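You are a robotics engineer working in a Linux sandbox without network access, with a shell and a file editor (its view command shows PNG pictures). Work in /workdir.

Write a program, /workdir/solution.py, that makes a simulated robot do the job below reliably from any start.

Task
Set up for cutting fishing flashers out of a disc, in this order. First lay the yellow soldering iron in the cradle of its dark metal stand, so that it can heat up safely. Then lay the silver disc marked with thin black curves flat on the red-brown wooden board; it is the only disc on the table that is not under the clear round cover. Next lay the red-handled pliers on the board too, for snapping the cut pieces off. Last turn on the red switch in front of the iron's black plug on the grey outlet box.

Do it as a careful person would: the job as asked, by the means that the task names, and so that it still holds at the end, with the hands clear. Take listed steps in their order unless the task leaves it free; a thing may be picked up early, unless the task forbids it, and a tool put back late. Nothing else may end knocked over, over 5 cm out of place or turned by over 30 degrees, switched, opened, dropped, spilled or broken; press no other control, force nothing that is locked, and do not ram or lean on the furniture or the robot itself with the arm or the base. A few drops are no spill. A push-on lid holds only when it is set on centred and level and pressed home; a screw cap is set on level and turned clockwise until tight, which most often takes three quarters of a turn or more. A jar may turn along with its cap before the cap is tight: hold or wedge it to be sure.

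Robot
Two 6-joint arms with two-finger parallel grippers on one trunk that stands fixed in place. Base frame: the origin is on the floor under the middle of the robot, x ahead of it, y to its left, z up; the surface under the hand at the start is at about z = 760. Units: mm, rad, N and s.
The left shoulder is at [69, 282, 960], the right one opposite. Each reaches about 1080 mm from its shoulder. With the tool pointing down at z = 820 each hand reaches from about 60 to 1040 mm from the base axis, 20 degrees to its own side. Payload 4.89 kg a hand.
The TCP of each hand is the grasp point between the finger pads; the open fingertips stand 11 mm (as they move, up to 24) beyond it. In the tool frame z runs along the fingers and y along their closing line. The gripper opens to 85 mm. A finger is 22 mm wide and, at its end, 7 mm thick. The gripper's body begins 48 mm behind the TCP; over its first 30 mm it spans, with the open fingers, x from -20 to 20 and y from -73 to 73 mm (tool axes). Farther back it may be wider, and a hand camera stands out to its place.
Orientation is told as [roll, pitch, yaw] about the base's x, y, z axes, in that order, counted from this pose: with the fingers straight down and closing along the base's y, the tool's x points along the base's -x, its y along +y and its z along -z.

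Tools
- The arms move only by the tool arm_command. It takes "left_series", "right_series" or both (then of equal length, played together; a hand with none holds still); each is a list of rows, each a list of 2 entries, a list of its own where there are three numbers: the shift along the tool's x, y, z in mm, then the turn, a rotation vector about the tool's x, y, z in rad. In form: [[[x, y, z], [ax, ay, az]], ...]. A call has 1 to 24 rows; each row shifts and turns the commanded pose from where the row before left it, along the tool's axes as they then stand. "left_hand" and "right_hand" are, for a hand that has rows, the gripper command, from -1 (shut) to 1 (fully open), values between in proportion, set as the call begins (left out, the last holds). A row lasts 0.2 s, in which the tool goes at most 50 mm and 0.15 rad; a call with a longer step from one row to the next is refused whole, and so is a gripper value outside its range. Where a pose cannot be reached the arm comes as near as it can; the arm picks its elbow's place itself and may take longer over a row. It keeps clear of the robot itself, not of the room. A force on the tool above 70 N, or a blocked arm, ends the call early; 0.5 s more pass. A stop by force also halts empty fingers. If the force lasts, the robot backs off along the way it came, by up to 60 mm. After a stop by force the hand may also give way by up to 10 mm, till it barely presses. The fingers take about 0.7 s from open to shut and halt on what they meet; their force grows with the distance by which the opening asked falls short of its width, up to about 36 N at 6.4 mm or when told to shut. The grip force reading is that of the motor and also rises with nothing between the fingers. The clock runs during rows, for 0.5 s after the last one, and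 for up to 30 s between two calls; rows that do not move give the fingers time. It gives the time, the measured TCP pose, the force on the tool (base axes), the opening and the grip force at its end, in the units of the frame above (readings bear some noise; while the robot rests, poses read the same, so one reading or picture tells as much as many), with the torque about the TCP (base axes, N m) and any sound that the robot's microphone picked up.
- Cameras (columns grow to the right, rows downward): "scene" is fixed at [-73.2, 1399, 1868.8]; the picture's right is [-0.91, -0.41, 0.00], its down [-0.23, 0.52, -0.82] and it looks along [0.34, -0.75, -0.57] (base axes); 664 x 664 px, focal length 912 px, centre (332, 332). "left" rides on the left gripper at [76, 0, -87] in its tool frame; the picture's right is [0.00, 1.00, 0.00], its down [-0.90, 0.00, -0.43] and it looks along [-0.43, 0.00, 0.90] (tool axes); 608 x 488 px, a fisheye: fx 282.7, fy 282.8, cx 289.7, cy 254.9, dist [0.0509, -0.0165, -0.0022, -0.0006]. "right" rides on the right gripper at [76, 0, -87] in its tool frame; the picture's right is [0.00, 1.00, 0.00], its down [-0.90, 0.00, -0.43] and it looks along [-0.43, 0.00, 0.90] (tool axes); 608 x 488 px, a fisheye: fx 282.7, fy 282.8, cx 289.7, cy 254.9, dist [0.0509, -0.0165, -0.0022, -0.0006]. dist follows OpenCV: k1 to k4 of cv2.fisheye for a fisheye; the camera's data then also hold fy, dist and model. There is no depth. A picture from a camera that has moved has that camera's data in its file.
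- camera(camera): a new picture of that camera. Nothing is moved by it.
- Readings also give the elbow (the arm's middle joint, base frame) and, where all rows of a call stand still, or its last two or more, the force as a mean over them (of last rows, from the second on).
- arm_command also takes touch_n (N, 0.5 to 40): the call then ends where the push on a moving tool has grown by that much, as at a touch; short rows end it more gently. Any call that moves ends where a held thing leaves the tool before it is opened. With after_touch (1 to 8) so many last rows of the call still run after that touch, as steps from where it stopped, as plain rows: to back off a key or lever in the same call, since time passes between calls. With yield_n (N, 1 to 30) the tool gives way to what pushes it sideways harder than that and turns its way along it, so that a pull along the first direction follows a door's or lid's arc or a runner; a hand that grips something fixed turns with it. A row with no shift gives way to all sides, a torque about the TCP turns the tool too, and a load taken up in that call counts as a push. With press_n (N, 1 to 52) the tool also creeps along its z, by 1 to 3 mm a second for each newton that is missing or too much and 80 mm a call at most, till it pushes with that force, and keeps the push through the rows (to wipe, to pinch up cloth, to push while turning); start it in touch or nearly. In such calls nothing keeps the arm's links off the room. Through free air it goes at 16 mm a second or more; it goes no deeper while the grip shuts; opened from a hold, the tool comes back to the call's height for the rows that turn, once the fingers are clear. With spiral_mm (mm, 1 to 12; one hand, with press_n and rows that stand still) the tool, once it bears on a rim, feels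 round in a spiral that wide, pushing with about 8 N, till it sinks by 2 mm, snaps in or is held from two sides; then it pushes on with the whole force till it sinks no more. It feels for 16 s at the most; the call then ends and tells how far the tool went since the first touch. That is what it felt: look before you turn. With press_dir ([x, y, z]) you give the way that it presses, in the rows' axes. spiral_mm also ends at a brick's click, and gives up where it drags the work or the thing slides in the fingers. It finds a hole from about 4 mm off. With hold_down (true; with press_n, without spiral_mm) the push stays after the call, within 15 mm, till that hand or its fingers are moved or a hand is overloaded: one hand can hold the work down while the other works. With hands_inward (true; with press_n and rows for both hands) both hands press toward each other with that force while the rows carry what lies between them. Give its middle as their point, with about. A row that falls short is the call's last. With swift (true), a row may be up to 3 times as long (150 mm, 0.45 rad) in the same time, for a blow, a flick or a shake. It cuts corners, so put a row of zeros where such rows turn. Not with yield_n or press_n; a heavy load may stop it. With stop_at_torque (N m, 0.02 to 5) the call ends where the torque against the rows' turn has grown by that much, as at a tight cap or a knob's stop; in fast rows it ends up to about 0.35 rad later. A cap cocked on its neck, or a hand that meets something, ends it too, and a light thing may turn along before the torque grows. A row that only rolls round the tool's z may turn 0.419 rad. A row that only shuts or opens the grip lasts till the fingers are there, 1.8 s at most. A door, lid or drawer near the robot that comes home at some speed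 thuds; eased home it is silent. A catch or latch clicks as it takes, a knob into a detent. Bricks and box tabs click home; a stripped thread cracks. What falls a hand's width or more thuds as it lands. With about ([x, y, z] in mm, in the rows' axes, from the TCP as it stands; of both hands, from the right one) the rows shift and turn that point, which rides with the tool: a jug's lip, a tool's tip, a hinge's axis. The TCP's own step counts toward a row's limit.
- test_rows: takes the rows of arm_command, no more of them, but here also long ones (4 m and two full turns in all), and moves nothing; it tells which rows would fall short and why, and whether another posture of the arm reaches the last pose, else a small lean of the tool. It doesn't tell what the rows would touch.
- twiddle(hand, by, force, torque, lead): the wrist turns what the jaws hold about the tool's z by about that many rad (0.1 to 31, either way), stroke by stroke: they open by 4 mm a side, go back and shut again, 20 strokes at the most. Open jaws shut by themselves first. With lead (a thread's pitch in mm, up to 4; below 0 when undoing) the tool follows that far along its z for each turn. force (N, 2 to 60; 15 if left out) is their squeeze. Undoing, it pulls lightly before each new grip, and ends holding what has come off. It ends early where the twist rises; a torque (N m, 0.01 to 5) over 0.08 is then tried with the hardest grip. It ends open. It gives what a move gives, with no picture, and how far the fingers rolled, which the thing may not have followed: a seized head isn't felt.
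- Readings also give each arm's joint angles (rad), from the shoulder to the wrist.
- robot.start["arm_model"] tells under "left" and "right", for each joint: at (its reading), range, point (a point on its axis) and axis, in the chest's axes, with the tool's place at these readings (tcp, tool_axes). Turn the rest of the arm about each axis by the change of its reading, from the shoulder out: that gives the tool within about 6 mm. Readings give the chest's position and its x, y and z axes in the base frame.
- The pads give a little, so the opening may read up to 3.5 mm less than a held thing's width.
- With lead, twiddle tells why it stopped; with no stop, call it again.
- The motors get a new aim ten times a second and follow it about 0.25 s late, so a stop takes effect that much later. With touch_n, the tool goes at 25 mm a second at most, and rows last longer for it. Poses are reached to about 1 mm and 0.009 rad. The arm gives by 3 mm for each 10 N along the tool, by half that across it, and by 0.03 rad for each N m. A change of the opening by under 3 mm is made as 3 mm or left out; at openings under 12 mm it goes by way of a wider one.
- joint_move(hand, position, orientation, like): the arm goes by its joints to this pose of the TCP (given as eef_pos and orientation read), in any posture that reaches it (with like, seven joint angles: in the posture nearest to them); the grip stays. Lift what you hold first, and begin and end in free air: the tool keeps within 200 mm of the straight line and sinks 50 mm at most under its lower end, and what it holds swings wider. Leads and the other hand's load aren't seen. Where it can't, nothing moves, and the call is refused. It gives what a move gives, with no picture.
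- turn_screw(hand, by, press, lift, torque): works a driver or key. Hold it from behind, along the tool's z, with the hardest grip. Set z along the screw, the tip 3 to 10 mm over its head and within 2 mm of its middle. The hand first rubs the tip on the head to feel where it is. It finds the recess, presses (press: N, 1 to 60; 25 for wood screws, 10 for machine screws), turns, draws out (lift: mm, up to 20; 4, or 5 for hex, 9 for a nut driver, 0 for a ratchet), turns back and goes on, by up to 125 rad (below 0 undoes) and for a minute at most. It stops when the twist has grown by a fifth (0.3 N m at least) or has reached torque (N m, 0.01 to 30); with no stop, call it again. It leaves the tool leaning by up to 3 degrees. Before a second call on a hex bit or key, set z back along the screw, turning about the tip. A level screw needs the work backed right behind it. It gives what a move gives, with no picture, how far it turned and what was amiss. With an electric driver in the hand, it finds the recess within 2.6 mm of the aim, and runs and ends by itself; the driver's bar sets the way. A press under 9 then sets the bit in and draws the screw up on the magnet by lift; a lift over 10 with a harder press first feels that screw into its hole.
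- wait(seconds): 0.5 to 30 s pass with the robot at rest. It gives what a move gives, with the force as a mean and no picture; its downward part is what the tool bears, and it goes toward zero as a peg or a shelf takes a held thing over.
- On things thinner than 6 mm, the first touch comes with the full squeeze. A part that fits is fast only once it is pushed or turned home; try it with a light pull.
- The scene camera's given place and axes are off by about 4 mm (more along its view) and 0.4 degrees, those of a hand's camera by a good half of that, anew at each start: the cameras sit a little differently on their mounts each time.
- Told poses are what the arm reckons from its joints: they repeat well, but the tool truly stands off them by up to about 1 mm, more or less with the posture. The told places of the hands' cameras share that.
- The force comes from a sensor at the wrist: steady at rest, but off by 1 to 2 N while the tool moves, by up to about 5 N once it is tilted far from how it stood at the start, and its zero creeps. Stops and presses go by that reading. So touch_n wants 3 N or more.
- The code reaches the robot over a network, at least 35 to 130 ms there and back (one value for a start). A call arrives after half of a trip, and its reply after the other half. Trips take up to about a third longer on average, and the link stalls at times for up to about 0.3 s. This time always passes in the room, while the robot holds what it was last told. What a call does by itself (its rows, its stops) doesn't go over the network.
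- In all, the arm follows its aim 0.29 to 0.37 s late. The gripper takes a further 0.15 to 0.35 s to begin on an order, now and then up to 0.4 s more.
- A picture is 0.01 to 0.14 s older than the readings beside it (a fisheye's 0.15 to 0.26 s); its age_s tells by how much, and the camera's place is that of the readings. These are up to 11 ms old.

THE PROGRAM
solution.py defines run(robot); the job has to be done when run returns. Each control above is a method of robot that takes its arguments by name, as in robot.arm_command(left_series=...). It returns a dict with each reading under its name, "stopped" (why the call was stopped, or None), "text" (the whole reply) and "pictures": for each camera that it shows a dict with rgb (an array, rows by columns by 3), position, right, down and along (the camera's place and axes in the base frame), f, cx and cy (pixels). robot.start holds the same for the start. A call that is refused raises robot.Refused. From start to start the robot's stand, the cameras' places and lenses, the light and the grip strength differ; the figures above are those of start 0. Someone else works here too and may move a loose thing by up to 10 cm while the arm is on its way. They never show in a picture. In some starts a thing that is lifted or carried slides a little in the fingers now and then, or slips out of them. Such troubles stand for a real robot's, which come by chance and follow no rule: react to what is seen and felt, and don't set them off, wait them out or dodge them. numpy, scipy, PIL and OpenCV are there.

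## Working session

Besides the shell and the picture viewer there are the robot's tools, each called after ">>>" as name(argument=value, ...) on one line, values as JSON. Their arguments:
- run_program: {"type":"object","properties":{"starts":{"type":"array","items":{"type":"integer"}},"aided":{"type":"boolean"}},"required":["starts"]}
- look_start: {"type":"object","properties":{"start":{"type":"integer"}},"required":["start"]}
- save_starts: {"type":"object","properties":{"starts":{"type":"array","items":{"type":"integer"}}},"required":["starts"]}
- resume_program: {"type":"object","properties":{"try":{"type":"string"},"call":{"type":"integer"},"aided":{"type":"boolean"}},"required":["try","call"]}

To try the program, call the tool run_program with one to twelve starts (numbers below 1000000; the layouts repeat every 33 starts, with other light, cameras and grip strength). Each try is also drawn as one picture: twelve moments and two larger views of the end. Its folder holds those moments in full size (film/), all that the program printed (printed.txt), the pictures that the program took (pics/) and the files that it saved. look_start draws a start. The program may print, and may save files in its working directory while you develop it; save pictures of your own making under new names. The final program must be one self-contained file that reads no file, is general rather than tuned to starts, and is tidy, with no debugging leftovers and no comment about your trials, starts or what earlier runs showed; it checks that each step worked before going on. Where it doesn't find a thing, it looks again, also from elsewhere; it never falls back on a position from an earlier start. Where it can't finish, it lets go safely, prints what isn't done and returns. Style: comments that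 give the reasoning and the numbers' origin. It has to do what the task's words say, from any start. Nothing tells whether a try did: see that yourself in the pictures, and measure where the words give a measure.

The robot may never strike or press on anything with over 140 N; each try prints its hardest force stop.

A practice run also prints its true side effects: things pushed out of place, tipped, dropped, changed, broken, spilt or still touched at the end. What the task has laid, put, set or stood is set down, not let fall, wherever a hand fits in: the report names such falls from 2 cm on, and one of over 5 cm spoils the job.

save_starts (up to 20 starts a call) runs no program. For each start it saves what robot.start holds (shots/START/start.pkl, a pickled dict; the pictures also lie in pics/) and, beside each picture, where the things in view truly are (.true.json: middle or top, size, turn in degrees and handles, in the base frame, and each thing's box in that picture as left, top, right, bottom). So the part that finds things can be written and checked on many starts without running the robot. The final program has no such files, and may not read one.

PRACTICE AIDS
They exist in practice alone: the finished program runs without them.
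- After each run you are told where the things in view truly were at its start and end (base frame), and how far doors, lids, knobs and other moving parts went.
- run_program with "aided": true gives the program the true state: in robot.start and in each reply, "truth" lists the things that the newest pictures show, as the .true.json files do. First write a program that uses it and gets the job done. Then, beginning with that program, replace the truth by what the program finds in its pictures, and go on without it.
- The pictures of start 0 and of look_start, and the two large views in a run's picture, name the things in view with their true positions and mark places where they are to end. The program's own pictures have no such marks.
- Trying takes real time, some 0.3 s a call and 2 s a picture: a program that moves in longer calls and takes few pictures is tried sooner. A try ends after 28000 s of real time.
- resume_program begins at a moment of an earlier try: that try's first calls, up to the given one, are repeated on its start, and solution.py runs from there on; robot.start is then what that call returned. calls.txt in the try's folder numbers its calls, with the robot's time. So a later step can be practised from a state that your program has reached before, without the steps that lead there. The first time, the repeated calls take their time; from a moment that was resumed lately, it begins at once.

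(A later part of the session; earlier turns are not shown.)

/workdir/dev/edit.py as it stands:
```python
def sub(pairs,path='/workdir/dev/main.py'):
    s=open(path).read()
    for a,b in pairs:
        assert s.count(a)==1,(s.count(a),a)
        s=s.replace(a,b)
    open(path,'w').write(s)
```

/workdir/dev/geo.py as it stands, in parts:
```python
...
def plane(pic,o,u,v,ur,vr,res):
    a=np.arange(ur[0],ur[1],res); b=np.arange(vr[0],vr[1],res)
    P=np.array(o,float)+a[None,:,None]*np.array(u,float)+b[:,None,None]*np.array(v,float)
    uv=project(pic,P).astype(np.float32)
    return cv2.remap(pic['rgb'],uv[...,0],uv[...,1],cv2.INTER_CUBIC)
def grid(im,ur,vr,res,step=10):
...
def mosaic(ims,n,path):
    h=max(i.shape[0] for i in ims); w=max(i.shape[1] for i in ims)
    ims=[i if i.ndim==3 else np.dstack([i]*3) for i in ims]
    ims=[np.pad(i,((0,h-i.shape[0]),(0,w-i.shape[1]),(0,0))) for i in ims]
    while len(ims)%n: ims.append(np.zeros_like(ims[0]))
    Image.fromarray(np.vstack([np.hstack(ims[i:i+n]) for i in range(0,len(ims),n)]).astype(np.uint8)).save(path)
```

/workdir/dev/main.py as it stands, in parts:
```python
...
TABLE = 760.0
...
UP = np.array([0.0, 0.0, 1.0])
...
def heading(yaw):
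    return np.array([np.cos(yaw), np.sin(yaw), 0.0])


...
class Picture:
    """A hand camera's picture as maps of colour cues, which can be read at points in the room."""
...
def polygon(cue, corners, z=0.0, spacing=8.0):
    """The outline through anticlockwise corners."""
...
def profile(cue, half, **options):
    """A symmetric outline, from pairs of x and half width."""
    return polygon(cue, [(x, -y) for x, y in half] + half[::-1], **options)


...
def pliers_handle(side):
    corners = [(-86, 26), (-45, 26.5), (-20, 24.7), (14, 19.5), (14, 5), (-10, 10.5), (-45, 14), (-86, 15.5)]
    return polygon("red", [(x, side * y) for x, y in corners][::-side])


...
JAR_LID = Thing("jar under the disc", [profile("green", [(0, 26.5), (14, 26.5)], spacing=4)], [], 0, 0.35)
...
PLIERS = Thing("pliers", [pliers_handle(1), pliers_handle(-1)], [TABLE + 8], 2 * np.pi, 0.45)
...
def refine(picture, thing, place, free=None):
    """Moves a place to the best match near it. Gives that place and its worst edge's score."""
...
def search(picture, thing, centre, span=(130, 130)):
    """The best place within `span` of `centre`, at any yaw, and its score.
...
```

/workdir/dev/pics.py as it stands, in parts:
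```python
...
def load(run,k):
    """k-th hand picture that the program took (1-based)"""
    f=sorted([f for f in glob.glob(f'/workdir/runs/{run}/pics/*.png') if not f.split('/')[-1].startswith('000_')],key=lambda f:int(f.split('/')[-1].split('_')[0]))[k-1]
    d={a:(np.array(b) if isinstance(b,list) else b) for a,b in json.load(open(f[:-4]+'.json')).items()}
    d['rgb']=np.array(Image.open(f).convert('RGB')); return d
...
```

```bash
cd /workdir && cat dev/pics.py; cat dev/geo.py; cat dev/data.py; cat dev/edit.py; cat runs/012_start1/log.txt | cut -c1-200 | sed -n 1,200p
```

```text
import glob,json,numpy as np
from PIL import Image
def load(run,k):
    """k-th hand picture that the program took (1-based)"""
    f=sorted([f for f in glob.glob(f'/workdir/runs/{run}/pics/*.png') if not f.split('/')[-1].startswith('000_')],key=lambda f:int(f.split('/')[-1].split('_')[0]))[k-1]
    d={a:(np.array(b) if isinstance(b,list) else b) for a,b in json.load(open(f[:-4]+'.json')).items()}
    d['rgb']=np.array(Image.open(f).convert('RGB')); return d
if __name__=='__main__':
    import sys; from geo import mosaic
    mosaic([load(sys.argv[1],int(k))['rgb'] for k in sys.argv[2:]],3,'/workdir/out/a.png')
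import numpy as np, cv2
from PIL import Image
def project(pic,P):
    d=np.asarray(P,float)-pic['position']
    x,y,z=d@pic['right'],d@pic['down'],d@pic['along']
    if pic.get('model')=='fisheye':
        r=np.hypot(x,y)+1e-9; t=np.arctan2(r,z); k=pic['dist']; t2=t*t
        s=t*(1+t2*(k[0]+t2*(k[1]+t2*(k[2]+t2*k[3]))))/r
        return np.stack([pic['cx']+pic['f']*x*s,pic['cy']+pic['fy']*y*s],-1)
    z=np.maximum(z,1)
    return np.stack([pic['cx']+pic['f']*x/z,pic['cy']+pic['f']*y/z],-1)
def ray(pic,uv):
    uv=np.asarray(uv,float)
    a=(uv[...,0]-pic['cx'])/pic['f']; b=(uv[...,1]-pic['cy'])/pic.get('fy',pic['f'])
    if pic.get('model')=='fisheye':
        rd=np.hypot(a,b)+1e-9; t=rd.copy(); k=pic['dist']
        for _ in range(8):
            t2=t*t; t=rd/(1+t2*(k[0]+t2*(k[1]+t2*(k[2]+t2*k[3]))))
        a,b,c=a/rd*np.sin(t),b/rd*np.sin(t),np.cos(t)
    else: c=np.ones_like(a)
    d=a[...,None]*pic['right']+b[...,None]*pic['down']+c[...,None]*pic['along']
    return d/np.linalg.norm(d,axis=-1,keepdims=True)
def plane(pic,o,u,v,ur,vr,res):
    a=np.arange(ur[0],ur[1],res); b=np.arange(vr[0],vr[1],res)
    P=np.array(o,float)+a[None,:,None]*np.array(u,float)+b[:,None,None]*np.array(v,float)
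    uv=project(pic,P).astype(np.float32)
    return cv2.remap(pic['rgb'],uv[...,0],uv[...,1],cv2.INTER_CUBIC)
def grid(im,ur,vr,res,step=10):
    im=im.copy()
    for t in range(int(np.ceil(ur[0]/step))*step,ur[1],step):
        x=int((t-ur[0])/res); cv2.line(im,(x,0),(x,8),(0,255,255)); 
        if t%20==0: cv2.putText(im,str(t),(x-8,20),0,.35,(0,255,255))
        for s in range(int(np.ceil(vr[0]/step))*step,vr[1],step):
            y=int((s-vr[0])/res); im[y:y+2,x:x+2]=(0,255,255)
    for t in range(int(np.ceil(vr[0]/step))*step,vr[1],step):
        y=int((t-vr[0])/res); cv2.putText(im,str(t),(0,y+4),0,.35,(0,255,255))
    return im
def mosaic(ims,n,path):
    h=max(i.shape[0] for i in ims); w=max(i.shape[1] for i in ims)
    ims=[i if i.ndim==3 else np.dstack([i]*3) for i in ims]
    ims=[np.pad(i,((0,h-i.shape[0]),(0,w-i.shape[1]),(0,0))) for i in ims]
    while len(ims)%n: ims.append(np.zeros_like(ims[0]))
    Image.fromarray(np.vstack([np.hstack(ims[i:i+n]) for i in range(0,len(ims),n)]).astype(np.uint8)).save(path)
import pickle,glob,numpy as np
OFF={0:(0,0),1:(-50,0),2:(50,-100),3:(100,-50),4:(50,-50),5:(0,100),6:(0,-50),7:(50,50),8:(0,50),9:(50,0),10:(0,0),11:(-50,0)}
def sets():
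    for n in range(1,12):
        d='007_start1' if n==1 else f'008_start{n}'
        yield n,np.array([*OFF[n],0.]),pickle.load(open(f'/workdir/runs/{d}/P.pkl','rb'))
def T(pic,name):
    for t in pic['truth']:
        if t['name']==name: return t
def sub(pairs,path='/workdir/dev/main.py'):
    s=open(path).read()
    for a,b in pairs:
        assert s.count(a)==1,(s.count(a),a)
        s=s.replace(a,b)
    open(path,'w').write(s)
   2.2 R move [ 420. -480. 1050.] [0. 0. 0.] {'opening': 85.0} err [-0.2  0.4  0.6] F [ 0.3  0.  -0.3] w 85.2 el 2.09  
   4.1 L move [ 711.8  270.  1129.8] [  0.  -11.5   0. ] {'opening': 85.0} err [-0.3  0.2 -0.4] F [ 0.   0.2 -0.4] w 85.2 el 1.34  
   4.1 L PICTURE 1 w 85.2
   6.0 L move [ 557.2  270.  1099.6] [ 0.  11.5  0. ] {'opening': 85.0} err [-0.3  0.4 -0.1] F [0.5 0.  0.2] w 85.2 el 1.50  
   6.0 L PICTURE 2 w 85.2
   6.0   search wooden board 420 [650.4 332.3 772.0 89.5deg] s=0.97
   6.0   search wooden board 420 [646.5 333.1 772.0 90.0deg] s=0.99
   8.6 L move [ 688.8  333.1 1105. ] [0. 0. 0.] {'opening': 85.0} err [ 0.  -0.  -0.5] F [-0.7 -0.2  0.5] w 85.2 el 1.31  
   8.6 L PICTURE 3 w 85.2
   8.6   search wooden board 130 [649.3 333.7 772.0 89.8deg] s=0.98
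   8.6   search iron stand 420 [591.6 662.0 760.0 91.5deg] s=0.40
   8.6   search iron stand 420 [447.5 -0.9 760.0 90.1deg] s=0.90
  14.0 L move [503.4  -0.9 923. ] [0. 0. 0.] {'opening': 85.0} err [-0.   0.3 -0.2] F [0.4 0.6 0.2] w 85.2 el 1.71  
  14.0 L PICTURE 4 w 85.2
  14.0   search iron stand 130 [449.0 -0.7 760.0 89.9deg] s=0.88
  14.0   match iron stand 0.47
  14.0   match iron stand -0.32
  14.0   search soldering iron 420 [662.1 101.5 782.0 88.6deg] s=0.79
  14.0   search soldering iron 420 [584.8 -173.7 782.0 75.1deg] s=0.17
  21.4 L move [718.1 101.5 945. ] [0. 0. 0.] {'opening': 85.0} err [0.6 0.7 0.1] F [-0.1 -0.1  0.1] w 85.2 el 1.26  
  21.4 L PICTURE 5 w 85.2
  21.4   search soldering iron 130 [661.4 104.3 782.0 89.1deg] s=0.74
  21.4   refine soldering iron [661.4 104.3 782.0 89.1deg] -> [661.4 104.2 782.0 89.1deg] s=0.74
  25.4 L move [661.3  96.2 920. ] [  0.    0.  269.1] {'opening': 55} err [ 0.5 -0.   0.2] F [ 0.3 -0.1  0.2] w 55.2 el 1.48  
  26.7 L move [661.3  96.2 858. ] [  0.    0.  269.1] {} err [-0.5  0.3 -0.4] F [0.3 0.3 0.4] w 55.2 el 1.54  
  26.7 L PICTURE 6 w 55.2
  26.7   refine soldering iron [661.4 104.2 782.0 89.1deg] -> [661.3 101.4 782.0 90.0deg] s=0.79
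  26.7   refine soldering iron [661.3 101.4 782.0 90.0deg] -> [661.3 101.4 782.0 90.0deg] s=0.79
  30.7 L move [661.3  93.4 788. ] [  0.   0. 270.] {'step': 5, 'touch': 4} err [ 0.3 -0.  -0.4] F [ 0.   0.4 -0.1] w 55.2 el 1.58  
  30.7 L PICTURE 7 w 55.2
  30.7   refine soldering iron [661.3 101.4 782.0 90.0deg] -> [662.4 99.6 782.0 88.6deg] s=0.91
  30.7   refine soldering iron [662.4 99.6 782.0 88.6deg] -> [662.7 99.5 782.0 89.3deg] s=0.91
  33.4 L grip 0 -> 26.4 F [0.1 0.1 0.1] 
  35.1 L move [661.3  93.4 865. ] [  0.   0. -90.] {'step': 20} err [ 0.4  0.3 -0.5] F [-0.1  0.1 -1.5] w 26.4 el 1.53  
  38.0 L move [448.9 -22.8 865. ] [  0.    0.  269.9] {'step': 25} err [ 1.2  0.3 -0.6] F [ 0.4  0.3 -1.3] w 26.4 el 1.84  
  38.0 L PICTURE 8 w 26.4
  38.0   refine iron stand [449.0 -0.7 760.0 89.9deg] -> [448.8 -1.3 760.0 89.9deg] s=0.56
  38.0   refine iron's collar [450.0 -2.4 858.4 90.3deg] -> [450.0 1.4 858.4 90.3deg] s=0.00
  38.0   refine iron's collar [450.0 -9.4 858.4 90.3deg] -> [450.5 -16.5 858.4 90.3deg] s=0.88
  38.0   refine iron's collar [450.1 -16.4 858.4 90.3deg] -> [450.5 -16.6 858.4 90.3deg] s=0.88
  38.0   refine iron's collar [450.1 -23.4 858.4 90.3deg] -> [450.5 -16.5 858.4 90.3deg] s=0.88
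  38.0   refine iron's collar [450.1 -30.4 858.4 90.3deg] -> [450.5 -16.5 858.4 90.3deg] s=0.88
  39.6 L move [448.7 -23.2 842. ] [  0.    0.  269.9] {'step': 15} err [ 0.2 -0.2 -0.6] F [ 0.2  0.4 -1.2] w 26.4 el 1.85  
  41.1 L move [448.7 -23.2 822. ] [  0.    0.  269.9] {'step': 5, 'touch': 5} err [ 0.7 -0.3 -0.8] F [ 0.4  0.  -0.4] w 26.4 el 1.87  
  43.4 L move [448.7 -23.2 799. ] [  0.    0.  269.9] {'step': 2, 'touch': 5} err [ 1.1 -0.5 11.4] F [0.3 0.7 0.5] w 26.4 el 1.88  stopped in row 8 (left hand): the force on the tool changed by as muc
  44.9 L grip 46.4 -> 47.2 F [0.1 0.3 0.3] 
  46.8 L move [449.8 -23.7 920. ] [ -0.1  -0.2 -89.8] {'step': 25} err [-0.6  0.1  0.2] F [-0.1  0.4 -0.3] w 47.2 el 1.78  
  50.2 L move [504.9  -0.7 923. ] [0. 0. 0.] {'opening': 85.0} err [-0.7 -0.4 -0.1] F [-0.4  0.3  0.1] w 85.2 el 1.70  
  50.2 L PICTURE 9 w 85.2
  50.2   refine iron stand [449.0 -0.7 760.0 89.9deg] -> [449.1 -1.4 760.0 90.1deg] s=0.84
  50.2   search soldering iron 130 [449.0 -12.8 801.0 89.6deg] s=0.94
  53.8 L move [ 691.7  333.7 1105. ] [0. 0. 0.] {'opening': 85.0} err [ 0.8 -1.4  1.4] F [0.  0.2 0. ] w 85.2 el 1.29  
  53.8 L PICTURE 10 w 85.2
  53.8   search wooden board 130 [649.0 333.6 772.0 89.8deg] s=0.99
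  53.8   search marked disc 420 [798.9 563.9 907.1 0.0deg] s=0.22
  53.8   search marked disc 420 [358.1 269.6 843.0 0.0deg] s=0.30
  58.6 L move [ 414.   269.6 1006. ] [0. 0. 0.] {'opening': 85.0} err [ 0.9 -0.9  1. ] F [0.2 0.5 0. ] w 85.2 el 2.15  
  58.6 L PICTURE 11 w 85.2
  58.6   search marked disc 130 [360.0 270.1 843.1 0.0deg] s=0.65
  60.9 L move [420.  374.  993.1] [  0.   0. -30.] {'opening': 36} err [ 1.6 -1.1  1.7] F [0.3 0.2 0.1] w 35.5 el 2.22  
  64.2 L move [420.  374.  943.1] [-90.   0. -30.] {} err [ 1.5 -0.5  1.3] F [ 1.9  1.  -0.7] w 35.5 el 1.83  
  66.2 L move [420.  374.  846.1] [-90.   0. -30.] {'step': 20, 'touch': None} err [ 1.6 -0.3  2. ] F [ 2.1  0.8 -0.5] w 35.5 el 1.85  
  66.2 L PICTURE 12 w 35.5
  66.2   refine jar under the disc [360.0 270.1 842.1 -100.3deg] -> [355.2 252.9 843.9 -100.3deg] s=0.95
  69.5 L move [391.  323.7 847. ] [-90.   0. -30.] {'step': 5, 'touch': 5} err [1.2 0.2 1.3] F [ 2.2  0.8 -0.9] w 35.5 el 1.98  
  69.5 L PICTURE 13 w 35.5
  69.5   refine jar under the disc [360.0 270.1 843.0 -93.4deg] -> [355.4 252.0 842.2 -93.4deg] s=0.93
  71.0 L grip 0 -> 1.2 F [ 2.1  1.  -1. ] 
  72.5 L move [391.  323.7 869. ] [-90.   0. -30.] {'step': 8} err [1.4 0.3 1.7] F [ 2.1  1.3 -1.7] w 1.2 el 1.98  
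  74.4 L move [437.5 404.3 874. ] [-90.   0. -30.] {'step': 20} err [ 1.6 -0.1  1.8] F [ 1.9  0.6 -1. ] w 1.2 el 1.76  
  78.2 L move [634.2 446.  873.7] [-54.   0. -15.] {'step': 22} err [ 1.5 -1.5  2.8] F [1.3 1.1 0.2] w 1.2 el 1.52  
  78.2 L PICTURE 14 w 1.2
  78.2   match wooden board 0.61
  79.6 L move [634.2 446.  855.7] [-54.   0. -15.] {'step': 12} err [ 1.4 -1.5  3.1] F [ 1.6  0.9 -0.1] w 1.2 el 1.53  
  81.3 L move [634.2 446.  845.7] [-54.   0. -15.] {'step': 2, 'touch': 4} err [ 1.6 -1.6  2.6] F [ 1.4  1.4 -0.2] w 1.2 el 1.54  
  82.7 L grip 26 -> 25.9 F [1.5 1.5 0. ] 
  85.0 L move [636.7 455.3 805.5] [-54.   0. -15.] {'step': 6} err [ 1.7 -1.6  3.1] F [2.  1.1 0.4] w 25.9 el 1.54  
  87.1 L move [637.3 457.6 806.1] [-40.   0. -15.] {'step': 15} err [ 2.4 -1.7  2.6] F [1.1 0.8 0.2] w 25.9 el 1.65  
  89.0 L move [645.1 486.6 806.1] [-40.   0. -15.] {'step': 6} err [ 2.2 -1.6  2.7] F [1.4 0.8 0.4] w 25.9 el 1.59  
  90.5 L move [645.1 486.6 920. ] [-40.   0. -15.] {} err [ 2.3 -1.6  3. ] F [0.9 1.3 0.2] w 25.9 el 1.50  
  92.9 L move [680.2 408.6 935. ] [0. 0. 0.] {'opening': 85.0} err [ 1.5 -1.4  3.2] F [-0.2  0.5  0.2] w 85.2 el 1.66  
  92.9 L PICTURE 15 w 85.2
  92.9   refine marked disc on the board [624.2 408.6 772.0 0.0deg] -> [622.7 400.0 772.6 0.0deg] s=1.00
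  95.0 L move [ 691.3  333.6 1105. ] [0. 0. 0.] {'opening': 85.0} err [ 0.3 -2.1  3.3] F [0.5 0.8 0.1] w 85.2 el 1.29  
  95.0 L PICTURE 16 w 85.2
  95.0   search wooden board 130 [649.2 333.7 772.0 89.9deg] s=0.99
  97.8 L move [ 420.  480. 1050.] [0. 0. 0.] {'opening': 85.0} err [ 1.  -1.3  2. ] F [0.9 0.2 0.4] w 85.2 el 2.09  
 100.5 R move [ 711.8 -270.  1129.8] [  0.  -11.5   0. ] {'opening': 85.0} err [0.3 0.2 0.4] F [ 0.  -1.1  0.2] w 85.2 el 1.34  
 100.5 R PICTURE 17 w 85.2
 102.4 R move [ 557.2 -270.  1099.6] [ 0.  11.5  0. ] {'opening': 85.0} err [ 0.1 -0.3  1.4] F [ 0.6 -0.6  0.3] w 85.2 el 1.49  
 102.4 R PICTURE 18 w 85.2
 102.4   search pliers 420 [580.6 -395.3 768.0 -72.1deg] s=0.87
 102.4   search pliers 420 [580.5 -397.4 768.0 -71.8deg] s=0.91
 110.1 R move [ 636.5 -397.4  931. ] [0. 0. 0.] {'opening': 85.0} err [-0.1  0.6  0.6] F [0.2 0.2 0. ] w 85.2 el 1.80  
 110.1 R PICTURE 19 w 85.2
 110.1   search pliers 130 [580.8 -393.9 768.0 -71.9deg] s=0.95
 110.1   refine pliers [580.8 -393.9 768.0 -71.9deg] -> [580.8 -393.6 768.0 -71.8deg] s=0.95
 115.0 R move [ 579.3 -388.8  920. ] [  0.  -17.2 468.2] {'opening': 76} err [-0.5  0.4  0.8] F [ 0.4 -0.4  0. ] w 76.3 el 1.90  
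 116.3 R move [ 579.3 -388.8  854. ] [  0.  -17.2 468.2] {} err [0.2 0.1 1.2] F [ 0.2 -0.7  0.2] w 76.3 el 1.97  
 116.3 R PICTURE 20 w 76.3
 116.3   refine pliers [580.8 -393.6 768.0 -71.8deg] -> [580.7 -388.2 768.0 -72.3deg] s=0.93
 116.3   refine pliers [580.7 -388.2 768.0 -72.3deg] -> [580.8 -388.3 768.0 -72.3deg] s=0.93
 120.2 R move [ 579.3 -383.5  784. ] [  0.  -17.2 467.7] {'step': 5, 'touch': 4} err [-0.2 -1.   7. ] F [ 1.8 -1.   1.4] w 76.3 el 2.02  stopped in row 15 (right hand): the force on the tool changed b
 121.3 R move [ 579.1 -384.5  797. ] [  0.1 -17.2 107.7] {} err [-0.3  0.2 -0.2] F [ 0.6 -0.3 -0.4] w 76.3 el 2.02  
 121.3 R PICTURE 21 w 76.3
 121.3   refine pliers [580.8 -388.3 768.0 -72.3deg] -> [590.2 -384.1 768.0 -84.1deg] s=0.00
 121.3   search pliers 130 [554.6 -323.9 768.0 -4.6deg] s=0.15
 122.9 R grip 76 -> 76.3 F [ 0.6 -0.3 -0.4] 
 124.4 R move [ 579.1 -384.5  854. ] [  0.1 -17.2 107.7] {'step': 20} err [-0.5  0.3  0.3] F [ 0.  -0.5 -1.1] w 76.3 el 1.98  
 125.8 R move [ 579.1 -384.5  920. ] [  0.1 -17.2 107.7] {} err [-0.3  0.3 -0.2] F [ 0.6  0.3 -0.4] w 76.3 el 1.91  
 130.0 R move [ 636.8 -388.3  931. ] [0. 0. 0.] {'opening': 85.0} err [ 0.3 -0.2  0.3] F [ 0.  -0.5  0.1] w 85.2 el 1.80  
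 130.0 R PICTURE 22 w 85.2
 130.0   search pliers 130 [459.9 -328.0 768.0 7.7deg] s=0.13
 130.0   search pliers 420 [580.6 -395.3 768.0 -72.1deg] s=0.87
 130.0   search pliers 420 [580.5 -397.4 768.0 -71.8deg] s=0.91
 136.9 R move [ 636.5 -397.4  931. ] [0. 0. 0.] {'opening': 85.0} err [ 0.4 -0.3 -0.1] F [0.3 0.2 0.2] w 85.2 el 1.80  
 136.9 R PICTURE 23 w 85.2
 136.9   search pliers 130 [470.5 -361.9 768.0 21.2deg] s=0.13
 138.6 R move [ 636.5 -395.3  931. ] [0. 0. 0.] {'opening': 85.0} err [0.5 0.  0.2] F [ 0.1 -0.6  0.1] w 85.2 el 1.80  
 138.6 R PICTURE 24 w 85.2
 138.6   search pliers 130 [479.0 -390.1 768.0 27.2deg] s=0.14
 142.2 R move [ 656.    0. 1113.] [0. 0. 0.] {'opening': 85.0} err [-0.4  0.1  0.2] F [ 0.1 -0.9  0. ] w 85.2 el 0.92  
 142.2 R PICTURE 25 w 85.2
 145.4 R move [ 656. -480. 1113.] [0. 0. 0.] {'opening': 85.0} err [-1.  -0.1  0.5] F [-0.2  0.3  0. ] w 85.2 el 1.40  
 145.4 R PICTURE 26 w 85.2
 145.4   search pliers 420 [518.0 -412.6 768.0 -64.8deg] s=0.16
 145.4   search pliers 420 [505.9 -406.3 768.0 -118.2deg] s=0.05
 152.5 R move [ 711.8 -270.  1129.8] [  0.  -11.5   0. ] {'opening': 85.0} err [-0.7  0.4  0.4] F [-0.3 -0.4  0. ] w 85.2 el 1.34  
 152.5 R PICTURE 27 w 85.2
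 154.4 R move [ 557.2 -270.  1099.6] [ 0.  11.5  0. ] {'opening': 85.0} err [-0.6  0.5  0.4] F [ 0.6 -0.2 -0.3] w 85.2 el 1.49  
 154.4 R PICTURE 28 w 85.2
 154.4   search pliers 420 [545.5 -399.0 768.0 -85.8deg] s=0.14
 154.4   search pliers 420 [718.8 -366.4 768.0 86.0deg] s=0.19
 160.6 L move [ 691.6  333.7 1105. ] [0. 0. 0.] {'opening': 85.0} err [-0.2 -2.7  3.3] F [0.2 0.7 0.4] w 85.2 el 1.29  
 160.6 L PICTURE 29 w 85.2
 160.6   search wooden board 130 [649.4 333.6 772.0 89.9deg] s=0.99
 163.2 L move [ 420.  480. 1050.] [0. 0. 0.] {'opening': 85.0} err [ 1.  -1.1  2.2] F [0.5 0.5 0.4] w 85.2 el 2.09  
 165.2 R move [ 636.8 -388.3  931. ] [0. 0. 0.] {'opening': 85.0} err [-0.6  0.1  0. ] F [-0.4 -0.5  0.7] w 85.2 el 1.80  
 165.2 R PICTURE 30 w 85.2
 165.2   search pliers 130 [547.4 -397.1 768.0 -85.4deg] s=0.15
 165.2   search pliers 420 [580.6 -395.3 768.0 -71.9deg] s=0.87
 165.2   search pliers 420 [580.5 -397.6 768.0 -71.8deg] s=0.90
 172.2 R move [ 636.5 -397.6  931. ] [0. 0. 0.] {'opening': 85.0} err [-0.5 -0.  -0.1] F [-0.1 -0.2 -0.3] w 85.2 el 1.80  
 172.2 R PICTURE 31 w 85.2
 172.2   search pliers 130 [518.9 -402.3 768.0 -64.0deg] s=0.13
 173.9 R move [ 636.6 -395.3  931. ] [0. 0. 0.] {'opening': 85.0} err [-0.5 -0.2 -0.1] F [ 0.1 -0.9  0. ] w 85.2 el 1.80  
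 173.9 R PICTURE 32 w 85.2
 173.9   search pliers 130 [479.2 -390.5 768.0 27.5deg] s=0.14
 177.5 R move [ 656.    0. 1113.] [0. 0. 0.] {'opening': 85.0} err [-0.7 -0.8 -0.1] F [ 0.  -0.6  0. ] w 85.2 el 0.92  
 177.5 R PICTURE 33 w 85.2
 180.8 R move [ 656. -480. 1113.] [0. 0. 0.] {'opening': 85.0} err [-1.5 -0.4  0.2] F [ 0.  -0.1 -0.6] w 85.2 el 1.41  
 180.8 R PICTURE 34 w 85.2
 180.8   search pliers 420 [517.8 -412.8 768.0 -65.5deg] s=0.16
 180.8   search pliers 420 [519.3 -409.2 768.0 -65.0deg] s=0.10
 191.0 R move [ 711.8 -270.  1129.8] [  0.  -11.5   0. ] {'opening': 85.0} err [-0.9  0.1  0.1] F [-0.4 -0.7  0.5] w 85.2 el 1.34  
 191.0 R PICTURE 35 w 85.2
 192.8 R move [ 557.2 -270.  1099.6] [ 0.  11.5  0. ] {'opening': 85.0} err [-0.8 -0.2  0.6] F [ 0.3 -0.6  0.4] w 85.2 el 1.49  
 192.8 R PICTURE 36 w 85.2
 192.8   search pliers 420 [546.3 -399.2 768.0 -84.9deg] s=0.16
 192.8   search pliers 420 [718.2 -365.7 768.0 85.4deg] s=0.18
 199.3 L move [ 691.7  333.6 1105. ] [0. 0. 0.] {'opening': 85.0} err [ 0.3 -2.6  3.2] F [0.2 0.3 0.2] w 85.2 el 1.29  
 199.3 L PICTURE 37 w 85.2
 199.3   search wooden board 130 [649.6 333.5 772.0 89.9deg] s=0.99
 201.9 L move [ 420.  480. 1050.] [0. 0. 0.] {'opening': 85.0} err [ 1.2 -1.3  1.8] F [0.8 0.3 0. ] w 85.2 el 2.09  
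 203.9 R move [ 636.8 -388.3  931. ] [0. 0. 0.] {'opening': 85.0} err [-1.  -0.4  0.2] F [-0.2  0.2  0.1] w 85.2 el 1.80  
 203.9 R PICTURE 38 w 85.2
 203.9   search pliers 130 [478.9 -390.4 768.0 21.8deg] s=0.12
 203.9   search pliers 420 [580.4 -395.2 768.0 -72.2deg] s=0.87
 203.9   search pliers 420 [580.6 -397.5 768.0 -71.7deg] s=0.91
 210.9 R move [ 636.6 -397.5  931. ] [0. 0. 0.] {'opening': 85.0} err [-0.8  0.   0.4] F [-0.1  0.   0.1] w 85.2 el 1.80  
 210.9 R PICTURE 39 w 85.2
 210.9   search pliers 130 [479.5 -390.1 768.0 22.6deg] s=0.12
 212.8 R move [ 636.4 -395.2  931. ] [0. 0. 0.] {'opening': 85.0} err [-1.3 -0.1  0.2] F [ 0.  -0.6  0.3] w 85.2 el 1.80  
 212.8 R PICTURE 40 w 85.2
 212.8   search pliers 130 [479.3 -390.6 768.0 23.7deg] s=0.12
 216.4 R move [ 656.    0. 1113.] [0. 0. 0.] {'opening': 85.0} err [-0.5 -0.1 -0.2] F [-0.3 -0.9  0.6] w 85.2 el 0.92  
 216.4 R PICTURE 41 w 85.2
 219.7 R move [ 656. -480. 1113.] [0. 0. 0.] {'opening': 85.0} err [-0.4 -0.3  0. ] F [ 0.1 -0.3 -0.3] w 85.2 el 1.40  
 219.7 R PICTURE 42 w 85.2
 219.7   search pliers 420 [517.1 -414.5 768.0 -66.6deg] s=0.13
 219.7   search pliers 420 [504.8 -407.0 768.0 -119.2deg] s=0.07
 227.1 R move [ 711.8 -270.  1129.8] [  0.  -11.5   0. ] {'opening': 85.0} err [-0.5  0.5 -0.4] F [ 0.1 -0.5  0.2] w 85.2 el 1.34  
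 227.1 R PICTURE 43 w 85.2
 229.0 R move [ 557.2 -270.  1099.6] [ 0.  11.5  0. ] {'opening': 85.0} err [-0.1  0.1  0.2] F [ 0.2 -0.7  0.1] w 85.2 el 1.49  
 229.0 R PICTURE 44 w 85.2
 229.0   search pliers 420 [545.8 -399.7 768.0 -85.7deg] s=0.15
 229.0   search pliers 420 [718.1 -366.5 768.0 85.8deg] s=0.20
 235.6 L move [ 691.9  333.5 1105. ] [0. 0. 0.] {'opening': 85.0} err [-0.5 -2.7  3.4] F [0.  0.5 0.5] w 85.2 el 1.29  
 235.6 L PICTURE 45 w 85.2
 235.6   search wooden board 130 [649.7 333.5 772.0 89.9deg] s=0.98
 238.3 L move [ 420.  480. 1050.] [0. 0. 0.] {'opening': 85.0} err [ 1.5 -1.3  1.9] F [0.3 0.3 0.7] w 85.2 el 2.09  
 240.2 R move [ 636.8 -388.3  931. ] [0. 0. 0.] {'opening': 85.0} err [-1.2  0.1 -0.1] F [0.  0.  0.4] w 85.2 el 1.80  
 240.2 R PICTURE 46 w 85.2
 240.2   search pliers 130 [479.4 -390.4 768.0 27.8deg] s=0.14
 240.2   search pliers 420 [580.6 -395.3 768.0 -72.0deg] s=0.87
 240.2   search pliers 420 [580.6 -397.5 768.0 -71.8deg] s=0.91
 247.6 R move [ 636.5 -397.5  931. ] [0. 0. 0.] {'opening': 85.0} err [-1.  -0.3  0. ] F [ 0.1 -0.2 -0.2] w 85.2 el 1.81  
 247.6 R PICTURE 47 w 85.2
 247.6   search pliers 130 [479.3 -390.4 768.0 22.2deg] s=0.12
 249.5 R move [ 636.5 -395.3  931. ] [0. 0. 0.] {'opening': 85.0} err [-0.8 -0.5 -0.1] F [ 0.2 -0.4 -0.1] w 85.2 el 1.81  
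```

```bash
cd /workdir && cat > /tmp/v.py <<'E'
import sys; sys.path.insert(0,'/workdir/dev')
from pics import load; from geo import *
ims=[load('012_start1',k)['rgb'] for k in (20,21,22)]
a=grid(plane(load('012_start1',19),(580.8,-393.6,768),(0.312,-0.95,0),(-0.95,-0.312,0),(-120,120),(-90,90),0.4),(-120,120),(-90,90),0.4)
b=grid(plane(load('012_start1',22),(500,-400,768),(0.312,-0.95,0),(-0.95,-0.312,0),(-120,120),(-90,90),0.4),(-120,120),(-90,90),0.4)
mosaic(ims+[a,b],3,'/workdir/out/a.png')
E
python3 /tmp/v.py; ls runs/012_start1; cat runs/012_start1/printed.txt | tail -20
```

```text
calls.txt
film
film.png
log.txt
pics
printed.txt
solution.py
Setback: the pliers could not be found.
Setback: the pliers could not be found.
Setback: the pliers could not be found.
Setback: the pliers could not be found.
Setback: the pliers could not be found.
Not done: lay the pliers on the board; turn on the iron's switch.
```

View /workdir/out/a.png

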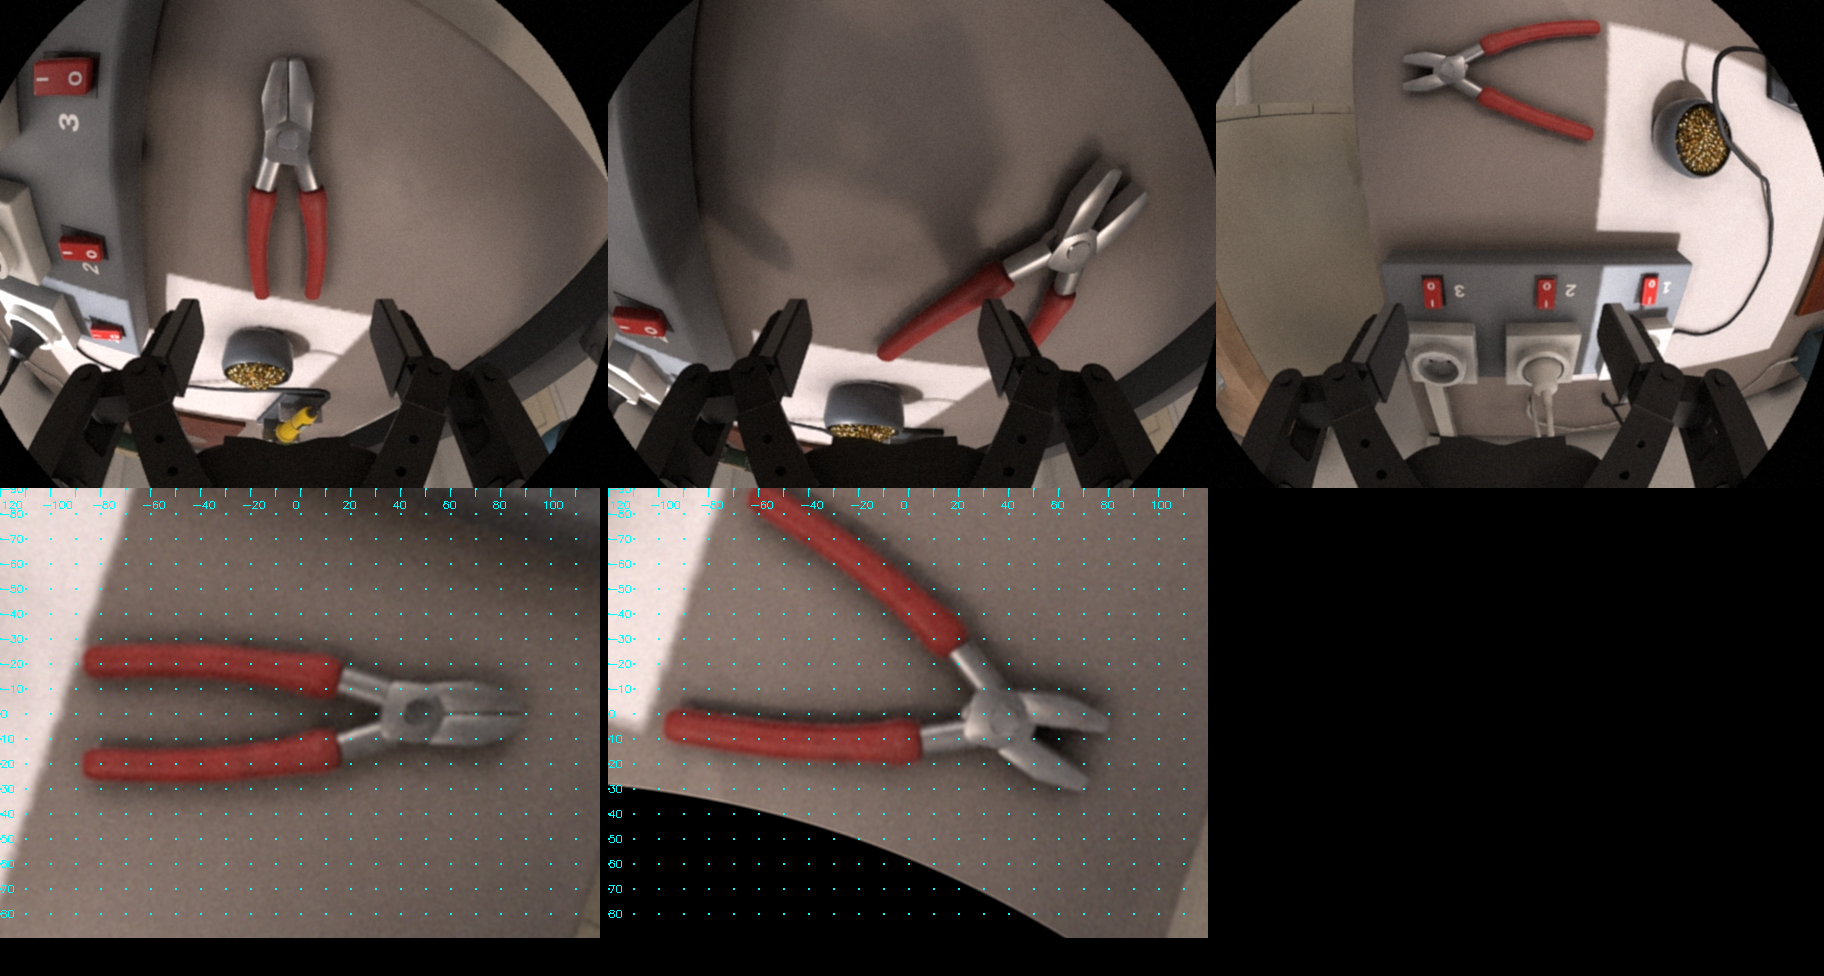

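```bash
cd /workdir && cp dev/main.py dev/main_v1.py && cat > /tmp/e.py <<'E'
import sys; sys.path.insert(0,'/workdir/dev')
from edit import sub
sub([
("A *place* is that of a thing: [x, y, z, yaw, tilt], its own x axis pointing to its front end.",
 "A *place* is that of a thing: [x, y, z, yaw, spread]. Its own x axis points to its front end;\nthe spread is how far each half of a hinged thing stands open."),
("from functools import cached_property\n","from functools import cached_property\nfrom itertools import product\n"),
('''def turned(vectors, place):
    """Vectors of a thing's own frame in the base's axes."""
    return vectors @ Rotation.from_euler("yz", [-place[4], place[3]]).as_matrix().T
''','''def turned(vectors, yaw):
    return vectors @ np.array([heading(yaw), heading(yaw + np.pi / 2), UP])
'''),
('''    offset = np.r_[point[:2] - place[:2], 0]
    return np.array([offset @ heading(place[3]), offset @ heading(place[3] + np.pi / 2)])
''','''    return turned(np.r_[point[:2] - place[:2], 0], -place[3])[:2]
'''),
('''# An outline: points on it, and normals that point to the side with less of the cue.
Edge = namedtuple("Edge", "cue points normals")
# heights: where its outline may lie; turn: after which it looks the same again (0 if round);
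# enough: the least score that counts as seen.
Thing = namedtuple("Thing", "name edges heights turn enough")
''','''# An outline: points on it, and normals that point to the side with less of the cue. On a hinged
# thing it turns about x = hinge, by swing times the spread.
Edge = namedtuple("Edge", "cue points normals hinge swing", defaults=(0, 0))
# heights: where its outline may lie; turn: after which it looks the same again (0 if round);
# enough: the least score that counts as seen; spreads: the ones to try.
Thing = namedtuple("Thing", "name edges heights turn enough spreads", defaults=((0,),))
'''),
('''    return polygon("red", [(x, side * y) for x, y in corners][::-side])
''','''    return polygon("red", [(x, side * y) for x, y in corners][::-side])._replace(hinge=47, swing=-side)


def lid_from_the_side():
    """The jar's lid as an upright rectangle across the line of sight."""
    edge = profile("green", [(-14, 25), (0, 25)], spacing=4)
    return Edge(edge.cue, edge.points[:, ::-1], edge.normals[:, ::-1])
'''),
('''JAR_LID = Thing("jar under the disc", [profile("green", [(0, 26.5), (14, 26.5)], spacing=4)], [], 0, 0.35)''',
 '''JAR_LID = Thing("jar under the disc", [lid_from_the_side()], [], 0, 0.35)'''),
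('''PLIERS = Thing("pliers", [pliers_handle(1), pliers_handle(-1)], [TABLE + 8], 2 * np.pi, 0.45)''',
 '''PLIERS = Thing("pliers", [pliers_handle(1), pliers_handle(-1)], [TABLE + 8], 2 * np.pi, 0.45,
               spreads=(0, 0.09, 0.18, 0.27))'''),
('''def agreement(steps):''','''def laid_out(edge, place, offset=0):
    """An edge's points, `offset` out along their normals, as vectors from the thing's middle."""
    hinge = np.array([edge.hinge, 0, 0])
    own = hinge + turned(edge.points + offset * edge.normals - hinge, edge.swing * place[4])
    return turned(own, place[3])


def agreement(steps):'''),
("place[:3] + turned(edge.points + offsets * edge.normals, place))","place[:3] + laid_out(edge, place, offsets))"),
('''    free = free or ([0, 1, 3] if thing.turn else [0, 1, 2])
    unit = np.array([1, 1, 2, 0.015, 0.03])[free]''','''    free = free or [0, 1, 3 if thing.turn else 2] + [4] * any(thing.spreads)
    unit = np.array([1, 1, 2, 0.015, 0.01])[free]'''),
("np.rint(turned(edge.points / cell + offset * edge.normals, place)).astype(int) + border","np.rint(laid_out(edge, place, offset * cell) / cell).astype(int) + border"),
("    border = int(radius / cell) + 4\n","    border = int(radius * (1 + max(thing.spreads)) / cell) + 4\n"),
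('''        for yaw in np.arange(0, thing.turn or 0.1, np.pi / 30):  # half a step moves no point over 2 cells
            place = np.array([0, 0, height, yaw, 0.0])
''','''        # Half a step of yaw or spread moves no point by more than 2 cells.
        for yaw, spread in product(np.arange(0, thing.turn or 0.1, np.pi / 30), thing.spreads):
            place = np.array([0, 0, height, yaw, spread], float)
'''),
("np.r_[disc[:2], disc[2] - 1, np.arctan2(*toward[::-1]), -np.pi / 2])","np.r_[disc[:2], disc[2] - 1, np.arctan2(*toward[::-1]), 0])"),
("turned(np.r_[local, 0], board)","turned(np.r_[local, 0], board[3])"),
])
E
python3 /tmp/e.py && cat > /tmp/t.py <<'E'
import sys,time; sys.path.insert(0,'/workdir/dev')
from pics import load; from main import *
np.set_printoptions(suppress=True,precision=2)
for k,w,c in ((19,85,(580,-394)),(20,76,(580,-394)),(21,76,(580,-394)),(22,85,(580,-394)),(27,85,None),(28,85,None),(25,85,None),(26,85,None)):
    p=Picture(load('012_start1',k),w); t=time.time()
    r=search(p,PLIERS,c) if c else search(p,PLIERS,(525,p.shot['position'][1]),(275,420))
    print(k,r,time.time()-t)
for k in (12,13):
    p=Picture(load('012_start1',k),35.5); disc=np.array([360,270,843.]); toward=disc[:2]-p.shot['position'][:2]
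    print(refine(p,JAR_LID,np.r_[disc,np.arctan2(*toward[::-1]),0]))
from geo import *
ims=[]
for k in (12,13):
    s=load('012_start1',k); d=np.r_[(np.array([360,270])-s['position'][:2]),0]; d/=np.linalg.norm(d)
    ims.append(grid(plane(s,(360,270,846),(d[1],-d[0],0),(0,0,-1),(-70,70),(-30,90),0.25),(-70,70),(-30,90),0.25))
mosaic(ims,2,'/workdir/out/a.png')
E
python3 /tmp/t.py
```

```text
19 (array([ 580.8 , -393.53,  768.  ,    5.03,    0.  ]), np.float64(0.9600977014612269)) 1.8732218742370605
20 (array([ 580.79, -387.98,  768.  ,    5.02,    0.01]), np.float64(0.9610810456452547)) 1.7624843120574951
21 (array([ 545.19, -338.26,  768.  ,    6.  ,    0.36]), np.float64(0.23166562640477742)) 1.727330207824707
22 (array([ 512.26, -390.55,  768.  ,    4.67,    0.23]), np.float64(0.9362322018470293)) 1.755915880203247
27 (array([ 544.55, -343.31,  768.  ,    6.06,    0.3 ]), np.float64(0.1650205659277645)) 9.193348169326782
28 (array([ 512.51, -393.46,  768.  ,    4.68,    0.23]), np.float64(0.9170514330451871)) 8.835311889648438
25 (array([ 510.  , -398.58,  768.  ,    4.67,    0.22]), np.float64(0.7915902785312983)) 9.195517539978027
26 (array([ 511.95, -390.41,  768.  ,    4.67,    0.23]), np.float64(0.9280625331548997)) 8.876612663269043
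(array([357.16, 261.89, 844.45,  -1.75,   0.  ]), np.float64(0.9377590815226237))
(array([356.44, 259.2 , 842.77,  -1.63,   0.  ]), np.float64(0.91594359988258))
```

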